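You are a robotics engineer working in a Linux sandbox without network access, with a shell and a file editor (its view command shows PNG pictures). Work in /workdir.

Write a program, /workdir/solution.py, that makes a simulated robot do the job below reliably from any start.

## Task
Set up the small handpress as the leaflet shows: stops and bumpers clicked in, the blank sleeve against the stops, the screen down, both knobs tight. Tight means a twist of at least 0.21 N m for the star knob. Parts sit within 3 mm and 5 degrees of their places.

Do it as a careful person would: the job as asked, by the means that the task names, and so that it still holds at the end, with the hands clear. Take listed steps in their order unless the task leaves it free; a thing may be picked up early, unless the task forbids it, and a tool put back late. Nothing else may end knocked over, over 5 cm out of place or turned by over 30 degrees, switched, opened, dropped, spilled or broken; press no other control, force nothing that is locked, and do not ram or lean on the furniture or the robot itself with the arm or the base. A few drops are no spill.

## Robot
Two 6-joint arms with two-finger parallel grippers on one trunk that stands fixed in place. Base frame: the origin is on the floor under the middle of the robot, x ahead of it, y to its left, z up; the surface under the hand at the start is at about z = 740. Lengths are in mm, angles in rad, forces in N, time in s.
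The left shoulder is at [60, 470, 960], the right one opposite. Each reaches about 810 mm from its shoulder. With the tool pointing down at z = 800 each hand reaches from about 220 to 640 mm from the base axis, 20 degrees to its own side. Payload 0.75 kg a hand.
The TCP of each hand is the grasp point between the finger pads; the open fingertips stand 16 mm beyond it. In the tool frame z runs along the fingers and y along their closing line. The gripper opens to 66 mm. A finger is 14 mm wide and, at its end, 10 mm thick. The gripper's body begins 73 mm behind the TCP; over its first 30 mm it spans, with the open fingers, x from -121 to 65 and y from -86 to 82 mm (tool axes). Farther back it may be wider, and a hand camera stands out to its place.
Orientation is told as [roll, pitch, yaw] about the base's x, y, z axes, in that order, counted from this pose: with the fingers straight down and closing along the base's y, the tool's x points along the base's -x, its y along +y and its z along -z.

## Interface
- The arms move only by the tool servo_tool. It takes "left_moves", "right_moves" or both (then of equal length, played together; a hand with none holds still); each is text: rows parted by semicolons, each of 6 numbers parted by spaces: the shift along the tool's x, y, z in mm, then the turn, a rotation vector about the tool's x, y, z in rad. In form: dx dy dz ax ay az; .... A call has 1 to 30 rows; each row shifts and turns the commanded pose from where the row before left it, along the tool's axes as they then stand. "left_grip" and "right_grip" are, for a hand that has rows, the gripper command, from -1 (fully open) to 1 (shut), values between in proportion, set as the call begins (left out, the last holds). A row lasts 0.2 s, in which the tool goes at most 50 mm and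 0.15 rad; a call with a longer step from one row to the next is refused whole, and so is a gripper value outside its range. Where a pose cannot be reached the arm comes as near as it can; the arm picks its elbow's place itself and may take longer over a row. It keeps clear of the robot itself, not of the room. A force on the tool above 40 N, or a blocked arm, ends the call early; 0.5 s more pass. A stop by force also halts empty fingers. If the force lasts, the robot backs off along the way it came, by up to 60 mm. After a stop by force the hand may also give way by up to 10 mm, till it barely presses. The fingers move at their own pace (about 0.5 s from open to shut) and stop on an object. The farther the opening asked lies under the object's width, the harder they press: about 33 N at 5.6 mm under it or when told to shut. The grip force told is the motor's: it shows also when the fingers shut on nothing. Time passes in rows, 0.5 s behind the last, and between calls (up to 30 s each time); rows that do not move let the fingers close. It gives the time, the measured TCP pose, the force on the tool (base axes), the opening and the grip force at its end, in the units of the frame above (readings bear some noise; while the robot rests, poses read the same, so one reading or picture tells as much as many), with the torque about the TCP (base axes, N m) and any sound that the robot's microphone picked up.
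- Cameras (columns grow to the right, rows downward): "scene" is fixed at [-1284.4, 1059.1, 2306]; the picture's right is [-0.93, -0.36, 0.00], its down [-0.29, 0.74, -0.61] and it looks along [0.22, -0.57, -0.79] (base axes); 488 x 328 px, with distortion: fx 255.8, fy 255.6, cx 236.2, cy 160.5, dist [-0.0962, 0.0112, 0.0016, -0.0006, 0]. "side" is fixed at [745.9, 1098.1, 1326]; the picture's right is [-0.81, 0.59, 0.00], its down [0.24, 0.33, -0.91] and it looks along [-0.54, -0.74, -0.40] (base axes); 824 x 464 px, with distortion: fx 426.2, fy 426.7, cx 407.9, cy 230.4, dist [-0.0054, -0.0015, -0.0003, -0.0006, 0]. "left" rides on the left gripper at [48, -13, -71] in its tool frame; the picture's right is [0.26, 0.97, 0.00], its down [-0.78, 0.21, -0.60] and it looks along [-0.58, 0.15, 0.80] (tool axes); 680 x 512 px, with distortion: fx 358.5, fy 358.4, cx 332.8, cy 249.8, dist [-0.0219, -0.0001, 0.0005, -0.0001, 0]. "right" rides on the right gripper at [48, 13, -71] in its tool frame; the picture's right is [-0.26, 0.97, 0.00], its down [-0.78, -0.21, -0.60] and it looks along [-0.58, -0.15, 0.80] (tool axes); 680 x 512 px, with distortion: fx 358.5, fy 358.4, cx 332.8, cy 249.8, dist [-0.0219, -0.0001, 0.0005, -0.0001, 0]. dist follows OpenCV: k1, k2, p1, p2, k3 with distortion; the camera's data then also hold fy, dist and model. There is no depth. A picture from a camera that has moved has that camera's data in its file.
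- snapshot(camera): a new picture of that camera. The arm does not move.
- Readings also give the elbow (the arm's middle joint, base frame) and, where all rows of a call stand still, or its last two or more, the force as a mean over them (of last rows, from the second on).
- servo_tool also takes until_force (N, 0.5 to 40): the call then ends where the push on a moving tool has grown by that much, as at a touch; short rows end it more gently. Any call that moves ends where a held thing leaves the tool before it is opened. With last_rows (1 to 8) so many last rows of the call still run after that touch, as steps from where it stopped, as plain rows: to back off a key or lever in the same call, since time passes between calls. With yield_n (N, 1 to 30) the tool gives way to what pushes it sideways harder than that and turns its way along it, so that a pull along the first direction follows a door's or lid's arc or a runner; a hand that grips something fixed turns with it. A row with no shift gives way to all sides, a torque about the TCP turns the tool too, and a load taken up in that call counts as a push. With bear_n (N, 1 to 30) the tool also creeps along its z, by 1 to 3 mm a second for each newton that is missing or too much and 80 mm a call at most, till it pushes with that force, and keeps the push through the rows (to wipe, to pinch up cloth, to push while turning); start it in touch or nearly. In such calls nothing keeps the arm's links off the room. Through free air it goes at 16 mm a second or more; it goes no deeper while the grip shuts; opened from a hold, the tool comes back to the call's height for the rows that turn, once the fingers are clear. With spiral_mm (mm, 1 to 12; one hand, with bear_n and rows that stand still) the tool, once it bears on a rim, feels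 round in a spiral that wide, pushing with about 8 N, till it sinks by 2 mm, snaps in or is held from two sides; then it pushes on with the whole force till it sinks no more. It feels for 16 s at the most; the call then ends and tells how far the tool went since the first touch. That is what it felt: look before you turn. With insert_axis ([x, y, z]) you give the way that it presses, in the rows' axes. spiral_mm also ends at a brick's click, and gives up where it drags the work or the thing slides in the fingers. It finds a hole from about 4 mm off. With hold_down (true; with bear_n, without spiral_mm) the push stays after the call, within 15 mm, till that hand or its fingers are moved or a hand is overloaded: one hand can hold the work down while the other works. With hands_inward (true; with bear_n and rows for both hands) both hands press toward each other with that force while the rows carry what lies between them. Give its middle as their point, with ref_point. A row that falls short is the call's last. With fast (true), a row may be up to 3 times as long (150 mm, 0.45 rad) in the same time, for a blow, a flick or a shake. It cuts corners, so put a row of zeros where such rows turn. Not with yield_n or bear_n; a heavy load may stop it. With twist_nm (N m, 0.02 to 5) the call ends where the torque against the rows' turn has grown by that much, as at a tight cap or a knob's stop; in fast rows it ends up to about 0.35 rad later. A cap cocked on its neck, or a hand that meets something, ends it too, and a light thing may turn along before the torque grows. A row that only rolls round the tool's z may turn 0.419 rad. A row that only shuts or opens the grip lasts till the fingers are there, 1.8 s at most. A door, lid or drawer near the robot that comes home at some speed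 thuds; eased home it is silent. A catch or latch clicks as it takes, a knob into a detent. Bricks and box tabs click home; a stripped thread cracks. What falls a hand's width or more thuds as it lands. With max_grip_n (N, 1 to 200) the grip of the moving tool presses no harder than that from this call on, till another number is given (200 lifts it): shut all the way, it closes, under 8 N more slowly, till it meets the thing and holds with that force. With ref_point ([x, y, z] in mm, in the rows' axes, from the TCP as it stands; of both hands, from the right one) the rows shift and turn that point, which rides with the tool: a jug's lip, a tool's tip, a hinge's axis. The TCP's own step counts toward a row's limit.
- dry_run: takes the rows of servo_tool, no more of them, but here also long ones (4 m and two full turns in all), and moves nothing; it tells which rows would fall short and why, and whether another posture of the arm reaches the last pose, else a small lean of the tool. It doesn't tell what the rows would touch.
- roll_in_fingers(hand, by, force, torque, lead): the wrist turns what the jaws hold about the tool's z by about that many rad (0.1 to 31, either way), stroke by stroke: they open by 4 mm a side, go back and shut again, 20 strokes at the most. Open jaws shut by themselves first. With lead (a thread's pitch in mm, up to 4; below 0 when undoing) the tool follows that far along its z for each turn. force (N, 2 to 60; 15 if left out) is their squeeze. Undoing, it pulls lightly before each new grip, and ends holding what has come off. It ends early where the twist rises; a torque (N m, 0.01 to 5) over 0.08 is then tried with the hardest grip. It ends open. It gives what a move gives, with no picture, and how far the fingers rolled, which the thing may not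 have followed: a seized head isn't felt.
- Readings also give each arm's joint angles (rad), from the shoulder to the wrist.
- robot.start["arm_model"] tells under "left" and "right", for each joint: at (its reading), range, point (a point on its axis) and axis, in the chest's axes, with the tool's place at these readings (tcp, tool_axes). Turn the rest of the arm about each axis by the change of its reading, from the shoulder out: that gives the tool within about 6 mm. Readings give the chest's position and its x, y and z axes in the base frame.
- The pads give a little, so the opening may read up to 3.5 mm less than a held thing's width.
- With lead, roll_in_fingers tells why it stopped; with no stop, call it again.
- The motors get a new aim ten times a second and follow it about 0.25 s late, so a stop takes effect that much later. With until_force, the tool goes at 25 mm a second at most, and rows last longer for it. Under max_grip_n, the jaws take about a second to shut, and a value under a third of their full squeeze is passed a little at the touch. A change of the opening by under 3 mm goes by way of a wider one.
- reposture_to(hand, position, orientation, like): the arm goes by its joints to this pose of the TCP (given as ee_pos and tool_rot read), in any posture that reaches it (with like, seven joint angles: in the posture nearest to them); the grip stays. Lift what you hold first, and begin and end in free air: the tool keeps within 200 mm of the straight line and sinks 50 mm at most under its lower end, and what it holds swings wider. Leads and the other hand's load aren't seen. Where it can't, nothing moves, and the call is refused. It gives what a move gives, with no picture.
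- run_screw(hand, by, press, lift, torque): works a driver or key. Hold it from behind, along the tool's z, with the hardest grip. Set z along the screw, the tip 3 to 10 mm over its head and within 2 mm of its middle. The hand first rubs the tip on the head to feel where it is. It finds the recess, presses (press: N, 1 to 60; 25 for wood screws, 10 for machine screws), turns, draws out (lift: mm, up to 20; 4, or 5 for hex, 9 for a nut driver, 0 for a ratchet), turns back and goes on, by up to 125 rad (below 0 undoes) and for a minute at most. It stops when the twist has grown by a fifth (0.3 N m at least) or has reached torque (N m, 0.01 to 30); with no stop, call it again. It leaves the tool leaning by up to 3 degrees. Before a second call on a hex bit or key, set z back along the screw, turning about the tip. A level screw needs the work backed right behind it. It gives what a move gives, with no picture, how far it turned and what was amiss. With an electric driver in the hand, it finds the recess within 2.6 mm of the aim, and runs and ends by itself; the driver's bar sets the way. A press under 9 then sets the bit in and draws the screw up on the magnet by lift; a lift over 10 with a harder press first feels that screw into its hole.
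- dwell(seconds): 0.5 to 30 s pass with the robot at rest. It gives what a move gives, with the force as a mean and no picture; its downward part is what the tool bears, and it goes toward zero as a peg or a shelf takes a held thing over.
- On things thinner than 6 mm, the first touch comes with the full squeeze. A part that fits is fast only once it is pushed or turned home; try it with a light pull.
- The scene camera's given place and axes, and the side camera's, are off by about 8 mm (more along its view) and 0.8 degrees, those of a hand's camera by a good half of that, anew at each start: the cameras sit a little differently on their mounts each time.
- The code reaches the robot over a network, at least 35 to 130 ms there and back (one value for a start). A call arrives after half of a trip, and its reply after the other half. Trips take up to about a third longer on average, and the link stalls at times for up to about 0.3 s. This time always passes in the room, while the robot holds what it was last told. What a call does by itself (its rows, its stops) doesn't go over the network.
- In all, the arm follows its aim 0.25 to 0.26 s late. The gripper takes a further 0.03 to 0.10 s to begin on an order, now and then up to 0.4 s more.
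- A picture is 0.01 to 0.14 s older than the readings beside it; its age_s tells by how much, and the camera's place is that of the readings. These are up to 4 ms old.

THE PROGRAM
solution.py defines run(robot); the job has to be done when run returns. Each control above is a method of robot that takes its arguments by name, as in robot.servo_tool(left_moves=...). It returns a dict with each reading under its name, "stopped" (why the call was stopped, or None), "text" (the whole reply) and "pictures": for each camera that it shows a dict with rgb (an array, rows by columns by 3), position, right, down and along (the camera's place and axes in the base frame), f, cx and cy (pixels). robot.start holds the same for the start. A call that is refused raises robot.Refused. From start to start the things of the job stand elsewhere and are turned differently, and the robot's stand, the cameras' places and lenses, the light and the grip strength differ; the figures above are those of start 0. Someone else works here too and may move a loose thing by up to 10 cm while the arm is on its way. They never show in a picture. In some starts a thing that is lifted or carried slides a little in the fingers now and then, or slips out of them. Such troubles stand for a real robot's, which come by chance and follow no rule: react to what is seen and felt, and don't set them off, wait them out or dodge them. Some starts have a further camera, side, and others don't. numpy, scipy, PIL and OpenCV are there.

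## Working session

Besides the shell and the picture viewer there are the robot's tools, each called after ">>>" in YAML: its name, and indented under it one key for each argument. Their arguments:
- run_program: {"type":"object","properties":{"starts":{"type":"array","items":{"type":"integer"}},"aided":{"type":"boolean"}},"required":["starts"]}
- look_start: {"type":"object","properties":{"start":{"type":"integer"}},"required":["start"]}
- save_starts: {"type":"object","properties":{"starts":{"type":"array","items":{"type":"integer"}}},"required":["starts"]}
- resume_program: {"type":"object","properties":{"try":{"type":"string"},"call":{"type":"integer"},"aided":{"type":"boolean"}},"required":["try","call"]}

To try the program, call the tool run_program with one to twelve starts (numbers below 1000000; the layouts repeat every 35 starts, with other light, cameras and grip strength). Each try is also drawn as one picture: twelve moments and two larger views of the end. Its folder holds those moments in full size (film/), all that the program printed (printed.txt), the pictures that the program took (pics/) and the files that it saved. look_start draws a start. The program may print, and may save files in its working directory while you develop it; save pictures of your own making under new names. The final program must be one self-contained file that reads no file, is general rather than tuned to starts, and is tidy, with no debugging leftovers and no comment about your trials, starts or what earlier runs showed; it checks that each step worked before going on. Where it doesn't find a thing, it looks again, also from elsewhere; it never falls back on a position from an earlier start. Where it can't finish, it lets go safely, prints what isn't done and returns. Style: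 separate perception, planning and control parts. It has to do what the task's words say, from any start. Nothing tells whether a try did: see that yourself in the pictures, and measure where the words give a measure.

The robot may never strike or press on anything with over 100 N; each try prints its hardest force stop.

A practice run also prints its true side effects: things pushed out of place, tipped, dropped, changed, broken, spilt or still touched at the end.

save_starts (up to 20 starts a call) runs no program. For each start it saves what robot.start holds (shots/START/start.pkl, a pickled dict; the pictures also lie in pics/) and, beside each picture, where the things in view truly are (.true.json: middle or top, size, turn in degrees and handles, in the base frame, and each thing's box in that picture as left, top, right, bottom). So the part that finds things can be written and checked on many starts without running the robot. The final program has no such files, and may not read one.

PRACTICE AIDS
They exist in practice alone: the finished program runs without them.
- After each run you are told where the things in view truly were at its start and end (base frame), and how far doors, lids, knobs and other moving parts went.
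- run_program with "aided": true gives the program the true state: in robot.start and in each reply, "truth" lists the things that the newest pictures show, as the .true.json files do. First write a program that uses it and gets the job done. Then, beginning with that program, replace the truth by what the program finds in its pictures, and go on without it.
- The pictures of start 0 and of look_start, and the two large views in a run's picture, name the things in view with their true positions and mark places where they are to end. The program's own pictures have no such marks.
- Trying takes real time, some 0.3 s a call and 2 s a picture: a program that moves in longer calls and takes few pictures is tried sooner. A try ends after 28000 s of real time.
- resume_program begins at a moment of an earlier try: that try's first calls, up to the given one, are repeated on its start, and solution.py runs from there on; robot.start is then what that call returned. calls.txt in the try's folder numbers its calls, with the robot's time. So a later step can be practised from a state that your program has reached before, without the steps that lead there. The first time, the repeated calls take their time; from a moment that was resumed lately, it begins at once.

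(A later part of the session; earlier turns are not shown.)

```bash
cd /workdir; cat src/35_scene.py src/53_scout.py src/54_hands.py
```

```text
# ----------------------------------------------------------------------------
# Perception: the things on the table
# ----------------------------------------------------------------------------

def fit_in_hand(kind, G, view, rough):
    """The pose of a held thing in the tool's frame, starting from G, and how well the hand's picture confirms it.

    The picture hardly tells a shift along its line of sight; that is inferred where the thing has slid downward.
    """
    own = copy.copy(view)
    own.pose = view.eye.mount
    sight, pivot = unit(FINGERTIP - own.origin), 0.05 if kind.fold else 0.01

    def fitted(start, slack, reaches, penalty):
        T = fit_shape(kind.shape, start, [own], slack, (), reaches, sight)
        return agreement(kind.shape, T, [own])[0] - penalty, T

    first = fitted(G, (2, 2, 2, 0.1, 0.1, 0.2) if rough else (2, 0.3, 2, 0.01, pivot, 0.02), (10, 6, 4, 2, 2), 0.0)
    if first[0] > 0.55 and gap(first[1], G) < 1.5:
        return first[::-1]
    across = unit(np.cross(Y, sight))
    merit, T = max([first] + [
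        fitted(shifted(turned(G, angle * Y, FINGERTIP - 4 * Z), way * across), (2, 0.3, 2, 0.01, 0.1, 0.02), (8, 4, 2),
               0.06 + 0.08 * abs(angle) + 0.004 * abs(way))
        for angle in (0, -0.07, 0.07, -0.15, 0.15, -0.35, 0.35, -0.6, 0.6) for way in (0, -3, 3, -6, 6, -10, 10)],
        key=lambda fit: fit[0])
    down, shift = -view.tool[2, :3], (carry(T @ inverse(G), FINGERTIP) - FINGERTIP) @ across
    slip = shift * (down @ across) / ((down @ across) ** 2 + 0.05)
    if abs(shift) > 1.5 and slip > 2.5:
        merit, T = fitted(shifted(T, min(slip, 7) * (down @ sight) * sight), (2, 0.3, 2, 0.01, 0.05, 0.02), (4, 2), 0)
    return T, merit


class Scene:
    """What is known of the things on the table."""

    def __init__(self):
        self.things = []
        self.bed = None
        self.table, self.tone = TABLE, None     # the table's height, and the middle tones of all on it

    def find_bed(self, relief):
        """Make a first find of the bed. Returns its pose."""
        self.tone = np.median(relief.tones(TABLE + 10).reshape(-1, 3), 0)
        poses = search(BED, relief, [], Ground([], TABLE), self.tone, [0])
        if not poses:
            raise Failure("the bed of the press is not to be seen")
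        return level(*poses[0][:3, 3], yaw_of(poses[0]))

    def set_bed(self, T):
        self.bed, self.table = Thing(BED, T), T[2, 3] - BED_HEIGHT
        self.things[:] = [self.bed]

    def take_stock(self, relief, anywhere=False):
        """Seek the things that are not known yet. Returns the kinds of which some are still missing."""
        for kind, count, rises in STOCK:
            count -= len(self.all(kind))
            if count:
                hints = [other.pose @ T for sought, known, T in HINTS if sought is kind for other in self.all(known)]
                rises = ANY_HEIGHT if anywhere and max(rises) else rises
                poses = search(kind, relief, self.things, Ground(self.things, self.table), self.tone, rises, count, hints)
                self.things += [Thing(kind, T) for T in poses]
        return [kind for kind, count, _ in STOCK if len(self.all(kind)) < count]

    def apart_from(self, thing):
        """All things but one, and but those that ride on it."""
        return [other for other in self.things
                if other is not thing and (thing is not self.bed or other.seat is None)]

    def put(self, thing, T):
        """Note where a thing is; the bed and the tray take along what lies on them."""
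        if thing is self.bed:
            self.move_bed(level(*T[:3, 3], yaw_of(T)))
        elif thing.kind is TRAY:
            change = level(*T[:2, 3], thing.place[2], yaw_of(T)) @ inverse(thing.pose)
            for other in list(filter(thing.carries, self.things)):
                other.pose = change @ other.pose
        else:
            thing.pose = T

    def looks(self, thing):
        """The kind of a thing; the bed's takes in the parts that are fitted to it."""
        if thing is not self.bed:
            return thing.kind
        fitted = [(other.shape, other.seat) for other in self.things if other.seat is not None]
        return Kind(BED.name, assembly([(BED.shape, np.eye(4)), *fitted]), sure=BED.sure)

    def recognise(self, thing, views, hints):
        """Try some guesses at where a thing is. Returns whether one of them holds."""
        kind = self.looks(thing)
        if kind is KNOB:
            hints = [T @ level(0, 0, 0, yaw * DEG) for T in hints for yaw in (0, 20, 40)]
        merit, T = max((judge(kind, T, views, self.apart_from(thing)) for T in hints), key=lambda fit: fit[0])
        log("  recognise", thing.kind.name, "%.2f" % merit, twist_between(hints[0], T) * [1, 1, 1, 57, 57, 57])
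        if merit > kind.sure:
            self.put(thing, T)
        return merit > kind.sure

    def seek(self, thing, views, low, high, hints):
        """Seek a thing between two corners on the table. Returns whether it is found."""
        known = self.apart_from(thing)
        relief = Relief(views, np.maximum(low, WORKSPACE[0]), np.minimum(high, WORKSPACE[1]),
                        [other for other in known if other.kind is SQUEEGEE])
        rises = [0] if thing.kind in (BED, TRAY, BOARD) else ANY_HEIGHT
        poses = search(self.looks(thing), relief, known, Ground(known, self.table), self.tone, rises, 1, hints)
        if poses:
            self.put(thing, poses[0])
        return bool(poses)

    def all(self, kind):
        return [thing for thing in self.things if thing.kind is kind]

    def loose(self, kind):
        return [thing for thing in self.all(kind) if thing.seat is None]

    def others(self, thing):
        """The shapes that may hide a thing."""
        return [(other.shape, other.pose) for other in self.things
                if other is not thing and gap(other.pose, thing.pose) < 320]

    def refit(self, thing, views, slack, reaches=(10, 6, 4, 2, 2)):
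        """Move a thing onto its edges in some views. Returns how well it then agrees with them."""
        others = self.others(thing)
        thing.pose = fit_shape(thing.shape, thing.pose, views, slack, others, reaches)
        return agreement(thing.shape, thing.pose, views, others)[0]

    def refit_resting(self, thing, views):
        """Refit a thing that can only have slid or turned on what it lies on. Returns how well it is confirmed."""
        smooth = thing.kind in (STOP, BUMPER) and abs(thing.pose[2, 2]) > 0.98
        self.refit(thing, views, (3, 3, 0.15, 0.003, 0.003, 0.001 if smooth else 0.06))
        return confirmation(thing.shape, thing.pose, views, self.others(thing))

    def move_bed(self, T):
        self.bed.pose = T
        for thing in self.things:
            if thing.seat is not None:
                thing.pose = T @ thing.seat

    def refit_bed(self, views):
        """Find the bed anew in some views, since it slides rather easily. Returns False if they speak against it."""
        bed, before = self.bed, self.bed.pose
        bed.pose = level(*bed.place[:2], self.table + BED_HEIGHT, yaw_of(bed.pose))
        score = self.refit(bed, views, (2.5, 2.5, 0.7, 0.002, 0.002, 0.017), (8, 5, 3, 2))
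        log("  bed", twist_between(before, bed.pose) * [1, 1, 1, 57, 57, 57], "%.2f" % score)
        self.move_bed(bed.pose if score > 0.4 else before)
        return score > 0.4 or agreement(bed.shape, before, views, self.others(bed))[1] < 80

    def anchor(self, view):
        """Correct the pose of a view, so that it shows the bed just where that is taken to be."""
        bed = self.bed
        seen = fit_shape(bed.shape, bed.pose, [view], (1, 1, 1, 0.003, 0.003, 0.004), self.others(bed), (4, 2, 2))
        log("   anchor", twist_between(bed.pose, seen) * [1, 1, 1, 57, 57, 57])
        view.pose = bed.pose @ inverse(seen) @ view.pose

    def find_stud(self, near, views):
        """The foot of the free part of a stud, going by the jaw that sits on it, and how well the views agree."""
        jaw = min(self.all(JAW), key=lambda thing: gap(thing.pose, near))
        others = [pair for pair in self.others(jaw) if pair[0] is not BED.shape]
        fits = [fit_shape(JAW_ON_STUD, shifted(jaw.pose, (x, y, 0)), views, (3, 3, 0.05, 0.005, 0.005, 0.06), others,
                          (10, 6, 4, 2, 2)) for x, y in ((0, 0), *circle(3.5, count=6))]
        score, T = max(((agreement(JAW_ON_STUD, T, views, others)[0], T) for T in fits), key=lambda pair: pair[0])
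        log("   stud", twist_between(jaw.pose, T) * [1, 1, 1, 57, 57, 57], "%.2f" % score)
        return carry(T, 8 * Z), score

    def skew(self, jaw, views):
        """How far a fitted jaw is turned on its stud, as far as some views tell."""
        others = self.others(jaw)
        fits = [fit_shape(jaw.shape, jaw.pose @ level(0, 0, 0, yaw * DEG), views, (2, 2, 0.5, 0.01, 0.01, 0.1), others,
                          (5, 3, 2, 2)) for yaw in (-4, 0, 4)]
        score, T = max(((agreement(jaw.shape, T, views, others)[0], T) for T in fits), key=lambda pair: pair[0])
        log("   skew", twist_between(jaw.pose, T) * [1, 1, 1, 57, 57, 57], "%.2f" % score)
        return twist_between(jaw.pose, T)[5] * (score > 0.4)

    def miss(self, thing, seat):
        """The twist from a seat to a thing's pose, along the bed's axes."""
        local = inverse(self.bed.pose) @ thing.pose
        twist = min((twist_between(seat, twin) for twin in thing.kind.twins(local)), key=lambda t: t[3:] @ t[3:])
        return twist * [1, 1, 1, 1, 1, bool(thing.kind.fold)]

    def settle(self, thing, seat):
        """Note a thing as fitted to the bed."""
        thing.seat, thing.pose = seat, self.bed.pose @ seat


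# ----------------------------------------------------------------------------
# Control: looking for things
# ----------------------------------------------------------------------------

class Scout:
    """Takes the hands' cameras where they show what is wanted."""

    # Joint angles of either arm from which, taken together, the whole table shows several times.
    SURVEY = np.array([(0.68, 0.3, 1.39, 0.41, 1.45, 0.61), (0.68, 0.35, 1.57, 0.39, 0.89, 1.43),
                       (-0.05, 0.51, 1.22, 0.62, 1.43, 1.24), (-0.33, 0.66, 0.98, 0.58, 1.94, 0.81),
                       (0.14, 0.52, 1.08, 0.33, 1.93, 0.36), (-0.38, 0.34, 1.42, 0.09, 1.87, -0.72),
                       (0.22, 0.11, 1.76, -0.51, 1.48, -1.45), (0.8, 0.25, 1.65, -0.63, 0.85, -1.57),
                       (0.68, 0.6, 0.99, -0.58, 1.71, -0.51), (0.35, -0.1, 1.95, -0.3, 1.35, 0.2)])

    def __init__(self, rig, mover, scene):
        self.rig, self.mover, self.scene = rig, mover, scene
        self.surveys = 0

    def survey(self):
        """Pictures of the whole table, each time from somewhat other places."""
        rig, views = self.rig, []
        arms = [arm for arm in rig.arms if not arm.held]
        change = np.array([-0.1, 0, 0, 0, 0, 0.5]) * (0, 1, 0.5, 1.5)[self.surveys % 4]
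        self.surveys += 1
        for q in self.SURVEY + change:
            rig.follow({arm: rig.sweep(arm, q) for arm in arms}, dict.fromkeys(arms, FULL_OPENING), rest=2)
            views += [rig.look(arm) for arm in arms]
        return views

    def calibrate(self, views):
        """Find the arms' true poses and the bed together."""
        for arm in self.rig.arms:
            arm.eye.reset()
            arm.eye.seat([view for view in views if view.eye is arm.eye])
        bundle = Bundle(views, TABLE + 15)
        bundle.adjust([20, 12, 8, 5, 3, 2, 1, 0.7, 0.5])
        if not bundle.error < 0.6:
            raise Failure("the pictures do not agree on the arms' true poses")
        self.scene.set_bed(bundle.adjust([1.5, 1, 0.7, 0.5, 0.5], BED.shape, self.scene.find_bed(Relief(views, *WORKSPACE))))
        log("cal", len(bundle.spots), "%.2f" % bundle.error, self.scene.bed.place, yaw_of(self.scene.bed.pose) / DEG)

    def explore(self):
        """Get to know the arms and all that lies on the table."""
        views = []
        while self.scene.bed is None:
            views += self.survey()
            try:
                self.calibrate(views)
            except Failure:
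                if self.surveys > 2:
                    raise
        missing = self.scene.take_stock(Relief(views, *WORKSPACE))
        for look_again in (self.peer, self.tour, self.tour):
            if set(missing) - {TRAY, BOARD} and (views := look_again()):
                missing = self.scene.take_stock(Relief(views, *WORKSPACE, self.scene.all(SQUEEGEE)), anywhere=True)
        missing = [kind.name for kind in missing if kind not in (TRAY, BOARD)]
        if missing:
            raise Failure("not found: " + ", ".join(missing))

    def observe(self, arm, spot, distance=240, elevation=55, swing=0):
        """Take a picture of a spot; None if the camera cannot get there. Angles are in degrees."""
        T = plan_view(arm, spot, distance, elevation * DEG, swing * DEG, self.mover.ground(), self.rig.other(arm).tool)
        if T is None:
            return None
        self.mover.travel(arm, T, FULL_OPENING, rest=1)
        return self.rig.look(arm)

    def look_round(self, spot, distance, angles):
        """Pictures of a spot from some elevations and swings, by the nearest free hand."""
        free = sorted((arm for arm in self.rig.arms if not arm.held),
                      key=lambda arm: np.linalg.norm(arm.chain.shoulder - spot) + 0.3 * np.linalg.norm(arm.tool[:3, 3] - spot))
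        views = []
        for arm in free:
            if len(views) < 2:
                self.mover.park(self.rig.other(arm))
                views += filter(None, (self.observe(arm, spot, distance, *pair) for pair in angles))
        if not views:
            raise Failure("no camera can get a view")
        return views

    def locate(self, thing, hints):
        """Find a thing anew: at one of some poses, else near the first of them, else anywhere. Returns the views."""
        scene, bed = self.scene, self.scene.bed
        radius = np.linalg.norm(thing.shape.corners(), axis=1).max()
        spot = np.r_[hints[0][:2, 3], min(hints[0][2, 3], scene.table + 70)]
        views = self.look_round(spot, 190 + 0.7 * min(radius, 160), ((58, -28), (58, 28)))
        if thing is not bed and bed.carries(thing) and not (scene.refit_bed(views) or bed.fresh):
            self.locate(bed, [bed.pose])
        if not scene.recognise(thing, views, hints):
            views += self.look_round(spot, 300, ((50, 55), (78, 0), (50, -55)))
            if not (scene.seek(thing, views, spot[:2] - radius - 135, spot[:2] + radius + 135, hints)
                    or scene.seek(thing, self.tour(), *WORKSPACE, hints)):
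                raise Failure(f"the {thing.kind.name} is not to be found")
        if thing is bed:
            scene.refit_bed(views)
        thing.fresh = True
        return views

    def peer(self):
        """Pictures of the tray's surroundings from above and from the sides, where the small parts may be hidden."""
        return [view for tray in self.scene.all(TRAY) for spot in carry(tray.pose, raised(rectangle(-150, 170, -80, 80), 0))
                for view in self.look_round(spot, 250, ((72, 0), (55, 45), (55, -45)))]

    def tour(self):
        for arm in self.rig.arms:
            self.mover.park(arm)
        return self.survey()


# ----------------------------------------------------------------------------
# Control: taking things and letting them go
# ----------------------------------------------------------------------------

class Hands:
    """Takes, carries and leaves things, guided by the hands' cameras."""

    def __init__(self, rig, mover, scene):
        self.rig, self.mover, self.scene = rig, mover, scene

    def reach_for(self, thing, hold):
        """Bring the open fingers round a thing, looking at it on the way. Returns their grasp on it."""
        arm, mover, grasp = hold.arm, self.mover, hold.grasp.on_twin(inverse(thing.pose) @ hold.pose)
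        mover.park(self.rig.other(arm))
        mover.travel(arm, mover.hover(arm, hold.tool, 75, hold.opening), hold.opening, rest=1)
        views, before, least = [self.rig.look(arm)], thing.pose, 0.2 if thing.fresh else 0.65 * thing.kind.sure
        score = first = self.scene.refit_resting(thing, views)
        if score > 0.7 * least:
            mover.line(arm, arm.eye.tool(mover.above(arm, thing.pose @ grasp.tool, 25)), 20, rest=1)
            views.append(self.rig.look(arm))
            self.scene.refit_resting(thing, views)
            score = confirmation(thing.shape, thing.pose, views[1:], self.scene.others(thing))
        log("  reach", thing.kind.name, arm.name, "tilt %.0f" % (grasp.tilt / DEG), hold.opening, twist_between(before, thing.pose) * [1, 1, 1, 57, 57, 57], "%.2f %.2f" % (first, score))
        if score < least or gap(before, thing.pose) > 8 + 6 * thing.fresh:
            thing.pose = before
            raise Failure(f"the {thing.kind.name} is not where it was")
        thing.fresh = False
        T = thing.pose @ grasp.tool
        low = mover.ground(thing).headroom(carry(T, finger_points(hold.opening)))
        T = shifted(T, np.clip(0.6 - low, 0, 1.5) * Z)
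        mover.line(arm, shifted(T, 10 * Z))
        self.rig.settle(arm, shifted(T, 10 * Z), tolerance=1.5, tries=2)
        mover.line(arm, T, 6)
        self.rig.settle(arm, T, tolerance=1.0, tries=3)
        return grasp

    def close_on(self, arm, thing, grasp):
        """Shut the fingers on a thing, which they centre and square between them."""
        opening = arm.opening
        self.mover.grip(arm, 0, thing.kind.squeeze)
        if not -5 - 8 * grasp.rough < arm.opening - grasp.width < 2.5 + 5 * grasp.rough:
            log("  missed", arm.opening, grasp.width)
            arm.shunned.append(arm.q)
            self.mover.grip(arm, opening)
            raise Failure(f"the fingers missed the {thing.kind.name}")
        G = inverse(arm.tool) @ thing.pose
        G = shifted(G, -Y * carry(G, carry(grasp.tool, FINGERTIP))[1])
        if not grasp.rough:
            G = turned(G, np.cross(G[:3, :3] @ grasp.tool[:3, 1], Y), FINGERTIP)
        arm.held, arm.grasp, arm.style, arm.source = thing, G, grasp, None

    def pick(self, thing, hold):
        arm = hold.arm
        self.close_on(arm, thing, self.reach_for(thing, hold))
        arm.source = thing.pose
        self.mover.rise(arm, 30, 8, rest=1)
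        self.inspect(arm, self.rig.look(arm))

    def put_back(self, arm):
        """Put the held thing down, so as to begin anew with it."""
        mover = self.mover
        T = plan_set_aside(arm, self.scene.bed.pose, mover.ground(arm.held))
        log("  put back", T[:3, 3])
        mover.park(self.rig.other(arm))
        mover.travel(arm, arm.eye.tool(mover.above(arm, T, 25)))
        mover.line(arm, shifted(T, 8 * Z))
        self.rig.settle(arm, shifted(T, 8 * Z), tolerance=1.5, tries=2)
        mover.line(arm, T, 4)
        self.release(arm, arm.opening + 10)

    def inspect(self, arm, view):
        """Find in the hand's own picture how it holds its thing."""
        G, score = fit_in_hand(arm.held.kind, arm.grasp, view, arm.style.rough)
        log("  inhand", twist_between(arm.grasp, G) * [1, 1, 1, 57, 57, 57], "%.2f" % score, "open", arm.opening)
        if score > 0.2:
            arm.grasp, arm.held.pose = G, arm.tool @ G

    def release(self, arm, opening, height=35):
        arm.held = None
        self.mover.grip(arm, opening)
        self.mover.rise(arm, height)

    def withdraw(self, arm):
        """Draw the open fingers straight back, and park the hand."""
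        self.mover.line(arm, arm.tool @ pose(-25 * Z), 6)
        self.mover.line(arm, arm.tool @ pose(-85 * Z), 30)
        self.mover.park(arm)

    def clear(self, arm):
        """Bring a hand out of whatever it has got into, and park it. It keeps only what comes along freely."""
        mover = self.mover
        self.rig.sync(arm)
        with contextlib.suppress(Failure):
            if arm.held:
                mover.grip(arm, 0, arm.held.kind.squeeze)
        if not arm.held and arm.squeeze > 4 and arm.opening > 4:
            mover.grip(arm, arm.opening + 12)
        if arm.tool[2, 3] < self.scene.table + 125:
            try:
                mover.rise(arm, 25, 6)
            except Failure:
                arm.held = None
                mover.grip(arm, arm.opening + 8)
                mover.run(arm, [arm.q - SHOULDER * angle for angle in (0.02, 0.05, 0.09)])
        mover.park(arm)

    def set_down(self, hold):
        """Put the held thing down on a stage."""
        arm, mover = hold.arm, self.mover
        thing, local = arm.held, inverse(self.scene.bed.pose) @ hold.pose
        mover.travel(arm, shifted(hold.pose, 25 * Z) @ inverse(arm.grasp), rest=1)
        self.aim(arm)
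        goal = self.scene.bed.pose @ local
        T, point = goal @ inverse(arm.grasp), arm.grasp[:3, 3]
        mover.line(arm, mover.swung(arm, T, point, 8))
        self.rig.settle(arm, mover.swung(arm, T, point, 6), point, tolerance=1.0, tries=3)
        mover.lower(arm, point, thing.place[2] - goal[2, 3], 1.5, wiggle=0)
        log("  set", twist_between(goal, thing.pose) * [1, 1, 1, 57, 57, 57])
        self.release(arm, hold.opening)
        thing.pose = nudged(goal, twist_between(goal, thing.pose) * [1, 1, 0, 0, 0, 1])

    def aim(self, arm, wary=True):
        """Find the held thing and the bed in one picture, so that the errors of the camera's pose cancel."""
        view = self.rig.look(arm)
        self.inspect(arm, view)
        if not self.scene.refit_bed([view]) and wary and not self.scene.bed.fresh:
            raise Failure("the bed is not where it was")
        return view

    def meet(self, giver, hold, twin):
        """Bring the other hand's open fingers round the thing that a hand holds out, looking at it on the way."""
        thing, taker, mover, views = giver.held, hold.arm, self.mover, []

        def goal(back):
            return thing.pose @ twin @ hold.grasp.tool @ pose(-back * Z)

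        mover.travel(taker, goal(110), min(hold.grasp.width + 20, FULL_OPENING))
        for back in (60, 22):
            mover.line(taker, goal(back), 20, rest=1)
            views.append(self.rig.look(taker))
            before = thing.pose
            score = self.scene.refit(thing, views, (3, 3, 3, 0.04, 0.04, 0.04))
            giver.grasp = inverse(giver.tool) @ thing.pose
            log("  meet", twist_between(before, thing.pose) * [1, 1, 1, 57, 57, 57], "%.2f" % score)
        mover.line(taker, goal(8), 6)
        self.rig.settle(taker, goal(8), tolerance=1.2, tries=3)
        mover.line(taker, goal(0), 4)
        self.rig.settle(taker, goal(0), tolerance=0.8, tries=3)

    def hand_over(self, giver, hold):
        """Pass the held thing to the other hand."""
        thing, taker = giver.held, hold.arm
        meeting, twin = plan_meeting(giver, taker, thing.kind, hold.grasp)
        self.mover.travel(giver, meeting @ inverse(giver.grasp), rest=1)
        self.inspect(giver, self.rig.look(giver))
        try:
            self.meet(giver, hold, twin)
            self.close_on(taker, thing, hold.grasp.on_twin(twin))
        except Failure:
            self.withdraw(taker)
            raise
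        giver.held = None
        self.mover.grip(giver, giver.opening + 8)
        self.withdraw(giver)
        self.inspect(taker, self.rig.look(taker))

    def push(self, thing):
        """Push a thing that cannot be grasped to a freer place."""
        mover = self.mover
        arm, T, shift = plan_push(self.rig.arms, thing, mover.ground(thing))
        log("  push", thing.kind.name, shift)
        mover.park(self.rig.other(arm))
        mover.travel(arm, arm.eye.tool(mover.above(arm, T, 30)), 0)
        self.rig.settle(arm, arm.eye.tool(mover.above(arm, T, 22)), tolerance=1.5, tries=3)
        mover.line(arm, T, 6)
        self.rig.settle(arm, T, tolerance=1.2, tries=2)
        mover.line(arm, shifted(T, shift), 3)
        mover.line(arm, shifted(T, shift - 4 * unit(shift)))
        mover.rise(arm, 30)
        thing.pose = shifted(thing.pose, shift - 3 * unit(shift))

    def touch(self, thing, spot, force):
        """Press on a spot of a thing with the shut fingertips. Returns the arm, and how high over the spot they stay."""
        mover = self.mover
        arm, T = plan_touch(self.rig.arms, spot, mover.ground(thing))
        mover.park(self.rig.other(arm))
        mover.travel(arm, mover.swung(arm, T, FINGERTIP, 22), 0)
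        mover.line(arm, mover.swung(arm, T, FINGERTIP, 8))
        self.rig.settle(arm, mover.swung(arm, T, FINGERTIP, 6), tolerance=1.2, tries=3)
        mover.lower(arm, FINGERTIP, arm.tool[2, 3] - T[2, 3], force, wiggle=0)
        return arm, arm.tool[2, 3] - T[2, 3]
```

```bash
cd /workdir; cat src/50_control.py src/52_moves.py
```

```text
# ----------------------------------------------------------------------------
# Control: the arms
# ----------------------------------------------------------------------------

SUBSETS = np.array(list(itertools.product((0.0, 1.0), repeat=6))[1:])


class Arm:
    """What an arm reads, and where its motors were last told to go."""

    JERK = np.array([1.4, 2.2, 2.8, 2.8, 2.8, 2.4]) * 1e-3  # scatter of where a joint comes to rest
    SAG = np.array([0, -19, -7, 2, 0, 0]) * 1e-3            # aim less angle, in the middle of the play
    STIFFNESS = np.array([100, 350, 350, 25, 60, 20]) * 1e3  # N mm per rad

    def __init__(self, name, start):
        self.name = name
        self.side = 1 if name == "left" else -1
        self.chain = Chain(start["arm_model"][name], np.array(start["chest position"]))
        self.read(start)
        self.eye = Eye(self.chain, start["pictures"][name], self.q)
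        self.aim = self.q.copy()
        self.play = np.array([1.2, 13, 5, 2, 3, 2]) * 1e-3     # lag of a joint behind its aim, from friction
        self.sag = self.SAG.copy()
        self.lean = np.zeros(6)     # the side of the play on which each joint is
        self.astray = False         # is the record of the aim in doubt?
        self.held, self.grasp, self.style = None, None, None    # a thing, its pose in the tool's frame, its Grasp
        self.source = None          # where that thing lay before
        self.shunned = []           # joint angles near which something has gone wrong

    def refined(self, q, told):
        """The joint readings, made finer by a reading of the tool's pose."""
        weight = np.array([10, 10, 10, 2000, 2000, 2000.0])
        rows = self.chain.jacobian(q, told[:3, 3]) * weight[:, None]
        miss = twist_between(self.chain.forward(q), told) * weight
        return q + np.linalg.solve(rows.T @ rows + np.eye(6) * 2e5, rows.T @ miss)

    def read(self, reply):
        axes = Rotation.from_euler("xyz", reply[self.name + "_tool_rot"]).as_matrix() @ DOWN
        q = np.array(reply[self.name + "_joint angles"])[Chain.JOINTS]
        self.q = self.refined(q, pose(reply[self.name + "_ee_pos"], axes))
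        self.opening = reply[self.name + "_gripper_width"]
        self.squeeze = reply[self.name + "_finger_force"]
        self.force = np.array(reply.get(self.name + "_mean force", reply[self.name + "_wrist_force"]))
        self.torque = np.array(reply[self.name + "_ft_torque"])

    @property
    def tool(self):
        return self.eye.tool(self.q)

    def is_empty(self):
        """Have the fingers lost what they held?"""
        return self.opening < 0.45 * self.style.width

    def reach(self, T, margin=0.0):
        """The joint readings at which the tool truly has a pose, and whether they are allowed."""
        q = self.chain.solve(T) - self.eye.offsets
        low = np.maximum(self.chain.low + 0.05, [-4, -4, 0.56, -4, 0.15, -4]) + margin
        return q, np.all((q > low) & (q < self.chain.high - [0.05, 0, 0.05, 0.05, 0.05, 0.05] - margin), -1)

    def solve(self, T, margin=0.0):
        q, allowed = self.reach(T, margin)
        return q if allowed else None

    def aims(self, path):
        """Aims that lead the joints along a path in spite of their friction."""
        aims, before = [], self.q
        for q in path:
            self.lean = np.where(np.abs(q - before) > 3e-4, np.sign(q - before), self.lean)
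            aims.append(q + self.sag + self.lean * self.play)
            before = q
        return aims

    def rates(self, point):
        """Shift of a point of the tool, and the tool's turn, per joint."""
        return self.chain.jacobian(self.q + self.eye.offsets, carry(self.tool, point))

    def load(self, force, point):
        """How far the aims must lie beyond the joints for a point of the tool to exert a force."""
        return force @ self.rates(point)[:3] / self.STIFFNESS

    def trim(self, T, point, lever, height=1.0):
        """The joint steps that bring a point of the tool nearest to where it is at pose T, and the error now.

        Joints move in little jerks, so those with a long lever are spared for small errors.
        Turns count at the given lever, errors along the shoulder's arc with the weight height.
        """
        rows, weight = self.rates(point), np.diag([1.0, 1.0, 1.0, lever, lever, lever])
        arc = unit(rows[:3, 1])
        weight[:3, :3] -= (1 - height) * np.outer(arc, arc)
        miss = weight @ np.r_[carry(T, point) - carry(self.tool, point), twist_between(self.tool, T)[3:]]
        rows = weight @ rows * SUBSETS[:, None]
        steps = np.linalg.solve(rows.swapaxes(1, 2) @ rows + 300 * np.eye(6), (miss @ rows)[..., None])[..., 0]
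        costs = (np.sum((np.einsum("nij,nj->ni", rows, steps) - miss) ** 2, 1)
                 + 0.6 * np.sum((rows * self.JERK) ** 2, (1, 2)) + 300 * np.sum(steps ** 2, 1))
        return steps[costs.argmin()], np.linalg.norm(miss)

    def learn(self, before):
        """After a move through free air: where does the play lie now?"""
        lag = self.aim - self.q
        surprise = ((self.q - before) * self.lean > 0.002) * (lag - self.lean * self.play - self.sag)
        self.play = np.clip(self.play + 0.12 * self.lean * np.clip(surprise, -0.008, 0.008), 0, 0.03)
        sag = np.clip(self.sag + 0.3 * np.clip(surprise, -0.015, 0.015), lag - self.play - 0.007,
                      lag + self.play + 0.007)
        self.sag = np.clip(sag, self.SAG - 0.018, self.SAG + 0.018)


class Rig:
    """Both arms, and the calls that move them."""

    ROW_SHIFT, ROW_TURN, ROWS = 48.0, 0.145, 30

    def __init__(self, robot):
        self.robot = robot
        self.sounds = []
        self.left, self.right = self.arms = [Arm(name, robot.start) for name in HANDS]
        for arm in self.arms:
            self.sync(arm)

    def other(self, arm):
        return self.right if arm is self.left else self.left

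    def call(self, control, **arguments):
        try:
            return getattr(self.robot, control)(**arguments)
        except self.robot.Refused as refusal:
            for arm in self.arms:
                arm.aim, arm.astray = arm.q + arm.sag, True
            raise Failure(f"the robot refused a move ({refusal})") from None

    def heard(self, sound):
        return any(sound in line for line in self.sounds)

    def take_in(self, reply):
        for arm in self.arms:
            arm.read(reply)
            if arm.held:
                arm.held.pose = arm.tool @ arm.grasp
        self.reply = reply
        self.sounds += [line for line in reply["text"].splitlines() if line.startswith("heard")]
        return reply["stopped"]

    def sync(self, arm):
        """Tie the record of an arm's aim to its true command again, without moving it."""
        arm.aim, arm.lean, arm.astray = arm.q + arm.sag, np.zeros(6), False
        T = arm.chain.forward(arm.aim)
        angles = Rotation.from_matrix(T[:3, :3] @ DOWN).as_euler("xyz")
        with contextlib.suppress(Failure):
            self.take_in(self.call("reposture_to", hand=arm.name, position=T[:3, 3].tolist(),
                                   orientation=angles.tolist(), like=np.insert(arm.q, 2, 0).tolist()))

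    def send(self, aims, openings=None, **options):
        """Play joint aims, one list for each arm that moves. Returns why it stopped early, if it did."""
        arms = list(aims)
        steps = [[arm.aim for arm in arms]]
        for goals in zip(*aims.values()):
            starts = steps[-1]
            twists = np.array([twist_between(arm.chain.forward(a), arm.chain.forward(b))
                               for arm, a, b in zip(arms, starts, goals)])
            count = int(max(np.linalg.norm(twists[:, :3], axis=1).max() / self.ROW_SHIFT,
                            np.linalg.norm(twists[:, 3:], axis=1).max() / self.ROW_TURN) * 1.02) + 1
            steps += [[a + (b - a) * (i + 1) / count for a, b in zip(starts, goals)] for i in range(count)]
        for first in range(0, len(steps) - 1, self.ROWS):
            chunk, call = steps[first:first + self.ROWS + 1], dict(options)
            for k, arm in enumerate(arms):
                poses = [arm.chain.forward(step[k]) for step in chunk]
                rows = [inverse(a) @ b for a, b in zip(poses, poses[1:])]
                call[arm.name + "_moves"] = ";".join(
                    " ".join(f"{x:.6f}" for x in (*row[:3, 3], *rotvec(row))) for row in rows)
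                arm.aim = chunk[-1][k]
                if openings and arm in openings:
                    call[arm.name + "_grip"] = float(np.clip(1 - 2 * openings[arm] / FULL_OPENING, -1, 1))
            stopped = self.take_in(self.call("servo_tool", **call))
            if stopped:
                for arm in arms:
                    arm.aim, arm.lean, arm.astray = arm.q + arm.sag, np.zeros(6), True
            for arm in arms:
                if arm.held and arm.is_empty():
                    lost, arm.held = arm.held, None
                    raise Failure(f"the {lost.kind.name} slipped from the fingers")
            if stopped and "left the tool" in stopped:
                raise Failure("the fingers lost their hold")
            if stopped:
                return stopped
        return None

    def follow(self, paths, openings=None, rest=0, **options):
        """Move through free air along paths of joint readings."""
        for arm in paths:
            if arm.astray:
                self.sync(arm)
        length = max(map(len, paths.values())) + rest
        before = {arm: arm.q for arm in paths}
        aims = {arm: arm.aims(list(path) + [path[-1]] * (length - len(path))) for arm, path in paths.items()}
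        stopped = self.send(aims, openings, **options)
        for arm, path in paths.items():
            if not stopped and np.abs(arm.q - path[-1]).max() > 0.04:
                stopped = self.send({arm: [arm.aim] * 3})
            if np.abs(arm.q - path[-1]).max() > 0.07:
                stopped, arm.astray = stopped or "held back", True
            if not stopped:
                arm.learn(before[arm])
        return stopped

    def nudge(self, arm, step):
        """Move joints by small steps. A step too small to overcome their sticking starts from farther back."""
        before, arm.lean = arm.q, np.sign(step)
        short = (step != 0) & (np.abs(step) < 1.5 * arm.JERK)
        goal = arm.q + step + arm.sag + arm.lean * arm.play
        back = np.where(short, arm.q + arm.sag - arm.lean * (arm.play + 3 * arm.JERK), goal)
        self.send({arm: [back, back, goal] if short.any() else [goal]})
        arm.learn(before)

    def settle(self, arm, T, point=FINGERTIP, tolerance=0.8, lever=50.0, height=1.0, tries=5):
        """Correct the tool's pose till a point of it is where it belongs. Returns the error left."""
        for attempt in range(tries + 1):
            step, error = arm.trim(T, point, lever, height)
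            if error < tolerance or attempt == tries:
                return error
            self.nudge(arm, step)

    def sweep(self, arm, goal, pace=1.0, start=None):
        """A straight path of the joints, in as few rows as the pace allows."""
        start = arm.q if start is None else start
        poses = [arm.chain.forward(q) for q in np.linspace(start, goal, 7)]
        twists = np.array([twist_between(a, b) for a, b in zip(poses, poses[1:])])
        rows = 6 * max(np.linalg.norm(twists[:, :3], axis=1).max() / self.ROW_SHIFT,
                       np.linalg.norm(twists[:, 3:], axis=1).max() / self.ROW_TURN)
        return list(np.linspace(start, goal, int(1.08 * rows / pace) + 2)[1:])

    def look(self, arm):
        picture = self.robot.snapshot(camera=arm.name)["pictures"][arm.name]
        arm.q = arm.refined(arm.q, camera_pose(picture) @ inverse(arm.eye.told_mount))
        if arm.held:
            arm.held.pose = arm.tool @ arm.grasp
        return View(arm.eye, picture, arm.q, arm.opening)


# ----------------------------------------------------------------------------
# Control: moving about among the things
# ----------------------------------------------------------------------------

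PARKED = np.array([0.0, -0.25, 2.05, 0.0, 1.35, 0.0])
WAIST, SHOULDER = np.eye(6)[:2]
WIGGLE = np.array([3, 0, 5, 5, 5, 0]) * 1e-3    # about as much as the joints' friction takes up


def blend(A, B, share):
    return nudged(A, share * twist_between(A, B))


class Mover:
    """Moves the hands among the things on the table."""

    def __init__(self, rig, scene):
        self.rig, self.scene = rig, scene

    def ground(self, *without):
        return Ground([thing for thing in self.scene.things if thing not in without], self.scene.table)

    @staticmethod
    def joints(arm, T):
        q = arm.solve(T, -0.1)
        if q is None:
            raise Failure(f"a pose is out of the {arm.name} arm's reach")
        return q

    @staticmethod
    def above(arm, T, height):
        """Joints for a pose over T, drawn in toward the shoulder where the reach asks for that."""
        inward = unit((arm.chain.shoulder - T[:3, 3]) * [1, 1, 0])
        for back in (0, 5, 10, 20, 40, -20, -50):
            q = arm.solve(shifted(T, height * Z + back * inward), -0.1)
            if q is not None:
                return q
        raise Failure(f"the {arm.name} arm cannot rise from a pose")

    def straight(self, arm, A, B, step):
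        twist = twist_between(A, B)
        count = int(max(np.linalg.norm(twist[:3]), 250 * np.linalg.norm(twist[3:])) / step) + 1
        return [self.joints(arm, blend(A, B, (i + 1) / count)) for i in range(count)]

    def run(self, arm, path, opening=None, rest=0):
        stopped = self.rig.follow({arm: path}, None if opening is None else {arm: opening}, rest)
        if stopped:
            arm.shunned.append(path[-1])
            raise Failure(f"the {arm.name} arm was {stopped}")

    def line(self, arm, T, step=12.0, opening=None, rest=0):
        """Go straight to a pose through free air; step is the way per row."""
        self.run(arm, self.straight(arm, arm.tool, T, step), opening, rest)

    def travel(self, arm, goal, opening=None, rest=0):
        """Go to a pose: up, across and down, as high as the things on the way ask."""
        ground, start = self.ground(arm.held), arm.tool
        points = hand_points(arm, arm.opening if opening is None else opening)[::2]
        if arm.held:
            points = np.r_[points, carry(arm.grasp, arm.held.shape.edges[:, 0])]
        pace = 0.6 if arm.held else 1.0
        for height in np.arange(min(start[2, 3], goal[2, 3]), 1150, 20):
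            rise, fall = ([self.above(arm, T, h) for h in np.linspace(0, max(height - T[2, 3], 0), 1 + int(
                np.ceil(max(height - T[2, 3], 0) / (36 * pace))))] for T in (start, goal))
            across = self.rig.sweep(arm, fall[-1], pace, rise[-1])
            checked = [rise[-1], *across]
            checked += [(a + b) / 2 for a, b in zip(checked, across)]
            if all(ground.headroom(carry(arm.eye.tool(q), points), 12) > 18 for q in checked):
                return self.run(arm, rise[1:] + across + fall[-2::-1], opening, rest)
        raise Failure(f"the {arm.name} arm finds no free way")

    def park(self, arm):
        if np.abs(arm.q - PARKED).max() > 0.2:
            self.travel(arm, arm.eye.tool(PARKED))

    def rise(self, arm, height, step=10.0, rest=0):
        self.line(arm, arm.eye.tool(self.above(arm, arm.tool, height)), step, rest=rest)

    def hover(self, arm, T, distance, opening):
        """A free pose near T from which the hand's camera sees what the fingers reach at T."""
        ground, points = self.ground(), hand_points(arm, opening)[::2]
        for share in (1.0, 0.6, 0.3):
            S = shifted(T, distance * unit((1 - share) * Z - share * T[:3, 2]))
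            if arm.solve(S) is not None and ground.headroom(carry(S, points), 12) > 18:
                return S
        return arm.eye.tool(self.above(arm, T, distance))

    def grip(self, arm, opening, force=200):
        self.rig.send({arm: [arm.aim]}, {arm: opening}, max_grip_n=force)

    def bear(self, arm, poses, force, point, **options):
        """Follow poses while a point of the tool exerts a force."""
        load = arm.load(force, point)
        return self.rig.send({arm: [aim + load for aim in arm.aims([self.joints(arm, T) for T in poses])]}, **options)

    def drag(self, arm, shift):
        """Shift the tool against the friction of what it pulls, and ease off. Returns how far it came."""
        start, length, way = arm.tool, np.linalg.norm(shift), unit(shift)
        force, came = 4 * way, np.zeros(3)
        while came @ way < length - 2.5 and np.linalg.norm(force) < 36:
            goal = (came @ way + min(8, 0.6 * (length - came @ way))) * way
            aim = self.joints(arm, shifted(start, goal)) + arm.sag + arm.load(force, FINGERTIP)
            if self.rig.send({arm: [aim] * 2}):
                break
            came, before = carry(arm.tool, FINGERTIP) - carry(start, FINGERTIP), came
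            aside = came - (came @ way) * way
            lag = (goal - came) @ way
            force = force + way * (3.0 if (came - before) @ way < 0.3 else np.clip(0.4 * lag, -3, 2)) - 0.3 * aside
            log("   drag", came, force)
        self.rig.sync(arm)
        return carry(arm.tool, FINGERTIP) - carry(start, FINGERTIP)

    @staticmethod
    def swung(arm, T, point, height):
        """The pose from which the shoulder alone lowers a point of the tool by a height to where it is at T."""
        q = Mover.joints(arm, T)
        return arm.eye.tool(q - SHOULDER * height / np.linalg.norm((carry(T, point) - arm.chain.shoulder)[:2]))

    def lower(self, arm, point, way, force, wiggle=1.0):
        """Lower the tool by the shoulder, so that it does not stray, and bear down. Returns how far it sank."""
        start, load = carry(arm.tool, point), arm.load(-force * Z, point)
        still = arm.q + arm.sag + SHOULDER * arm.play
        down = SHOULDER * way / -arm.rates(point)[2, 1]
        aims = [still + share * down + share ** 2 * load for share in ((0.3, 0.7, 1) if way else (1,))]
        if wiggle:
            aims += [aims[-1] + wiggle * WIGGLE * [a, 0, b, -a, b, 0] for a, b in ((1, 0), (0, 1), (-1, 0), (0, -1), (0, 0))]
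        arm.lean = SHOULDER.copy()
        self.rig.send({arm: aims})
        return start[2] - carry(arm.tool, point)[2]

    def seek(self, arm, T, point, sight, depth, force, capture, taps, test=None):
        """Tap round the place where a point of the tool touches at pose T, till it sinks by a depth or passes a test.

        A picture tells that place least well along its line of sight; the height of the touches makes up for that.
        Without a test, the first tap goes wide on purpose, to learn that height.
        """
        centre = carry(T, point)
        places = np.indices((49, 49)).reshape(2, -1).T * 0.25 - 6

        def here():
            return carry(arm.tool, point) - centre

        def caught(offset):
            return np.exp(-(np.sum((places - offset[..., None, :]) ** 2, -1) / capture ** 2) ** 2)

        catches, untried = caught(places), np.ones(len(places))
        heights, drift = [], np.zeros(2)
        for tap in range(taps):
            probing, surface = not (heights or test), np.median(heights or [0.0])
            shift = sight[:2] * surface * sight[2] / (sight[2] ** 2 + 0.15)
            squared = np.sum((places - np.multiply.outer((0.1, 0.55, 1.0), shift)[:, None]) ** 2, -1)
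            belief = untried * np.sum(np.exp(-squared / 2) + 0.08 * np.exp(-squared / 10), 0)
            if probing:
                belief = caught(4.5 * unit(T[:2, 1]))
            chances = catches @ belief
            goal = self.swung(arm, shifted(T, np.r_[places[chances.argmax()] - drift, surface]), point, 5.0)
            if here()[2] < surface + 3:
                self.rig.nudge(arm, SHOULDER * (surface + 5 - here()[2]) / arm.rates(point)[2, 1])
            for attempt in range(8):
                arc = arm.rates(point)[:3, 1]
                landing = (here() + arc * (surface - here()[2]) / arc[2])[:2]
                if caught(landing + drift) @ belief > (0.05 if probing else 0.7 - 0.06 * attempt) * chances.max():
                    break
                self.rig.nudge(arm, arm.trim(goal, point, 40.0, 0.3)[0])
            sank = self.lower(arm, point, max(here()[2] - surface, 0.1), force)
            trace, deep = [here()], surface - depth - 1.8 * probing
            while sank > 0.3 and here()[2] > deep:
                sank = self.lower(arm, point, 0, force)
                trace.append(here())
            log("  tap", tap, attempt, places[chances.argmax()], landing, *trace[:1], *trace[1:][-1:])
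            if test() if test else here()[2] <= deep:
                log("  found", arm.held.kind.name, arm.name, tap, here(), "%.2f" % surface, sight)
                return True
            if trace[-1][2] > 8:
                break
            untried *= 1 - 0.8 * caught(np.array([landing, *np.array(trace)[:, :2]])).max(0)
            drift += 0.3 * (np.clip(trace[0][:2] - landing, -1, 1) - drift)
            heights.append(max(trace[-1][2], -3.0))
        return False

    def is_tied(self, arm, point):
        """Does a point of the tool stay where it is under a light pull, upward and toward the robot's side?"""
        q, start, rates = arm.q, carry(arm.tool, point), arm.rates(point)
        step = WAIST * -10 * np.sign(rates[0, 0]) / np.linalg.norm(rates[:3, 0]) + SHOULDER * 3.5 / rates[2, 1]
        self.rig.send({arm: arm.aims([q + step / 2, q + step, q + step])})
        moved = carry(arm.tool, point) - start
        log("   tied?", moved)
        if np.linalg.norm(moved[:2]) > 4:
            return False
        arm.lean = np.zeros(6)
        self.rig.send({arm: [q + arm.sag]})
        return True
```

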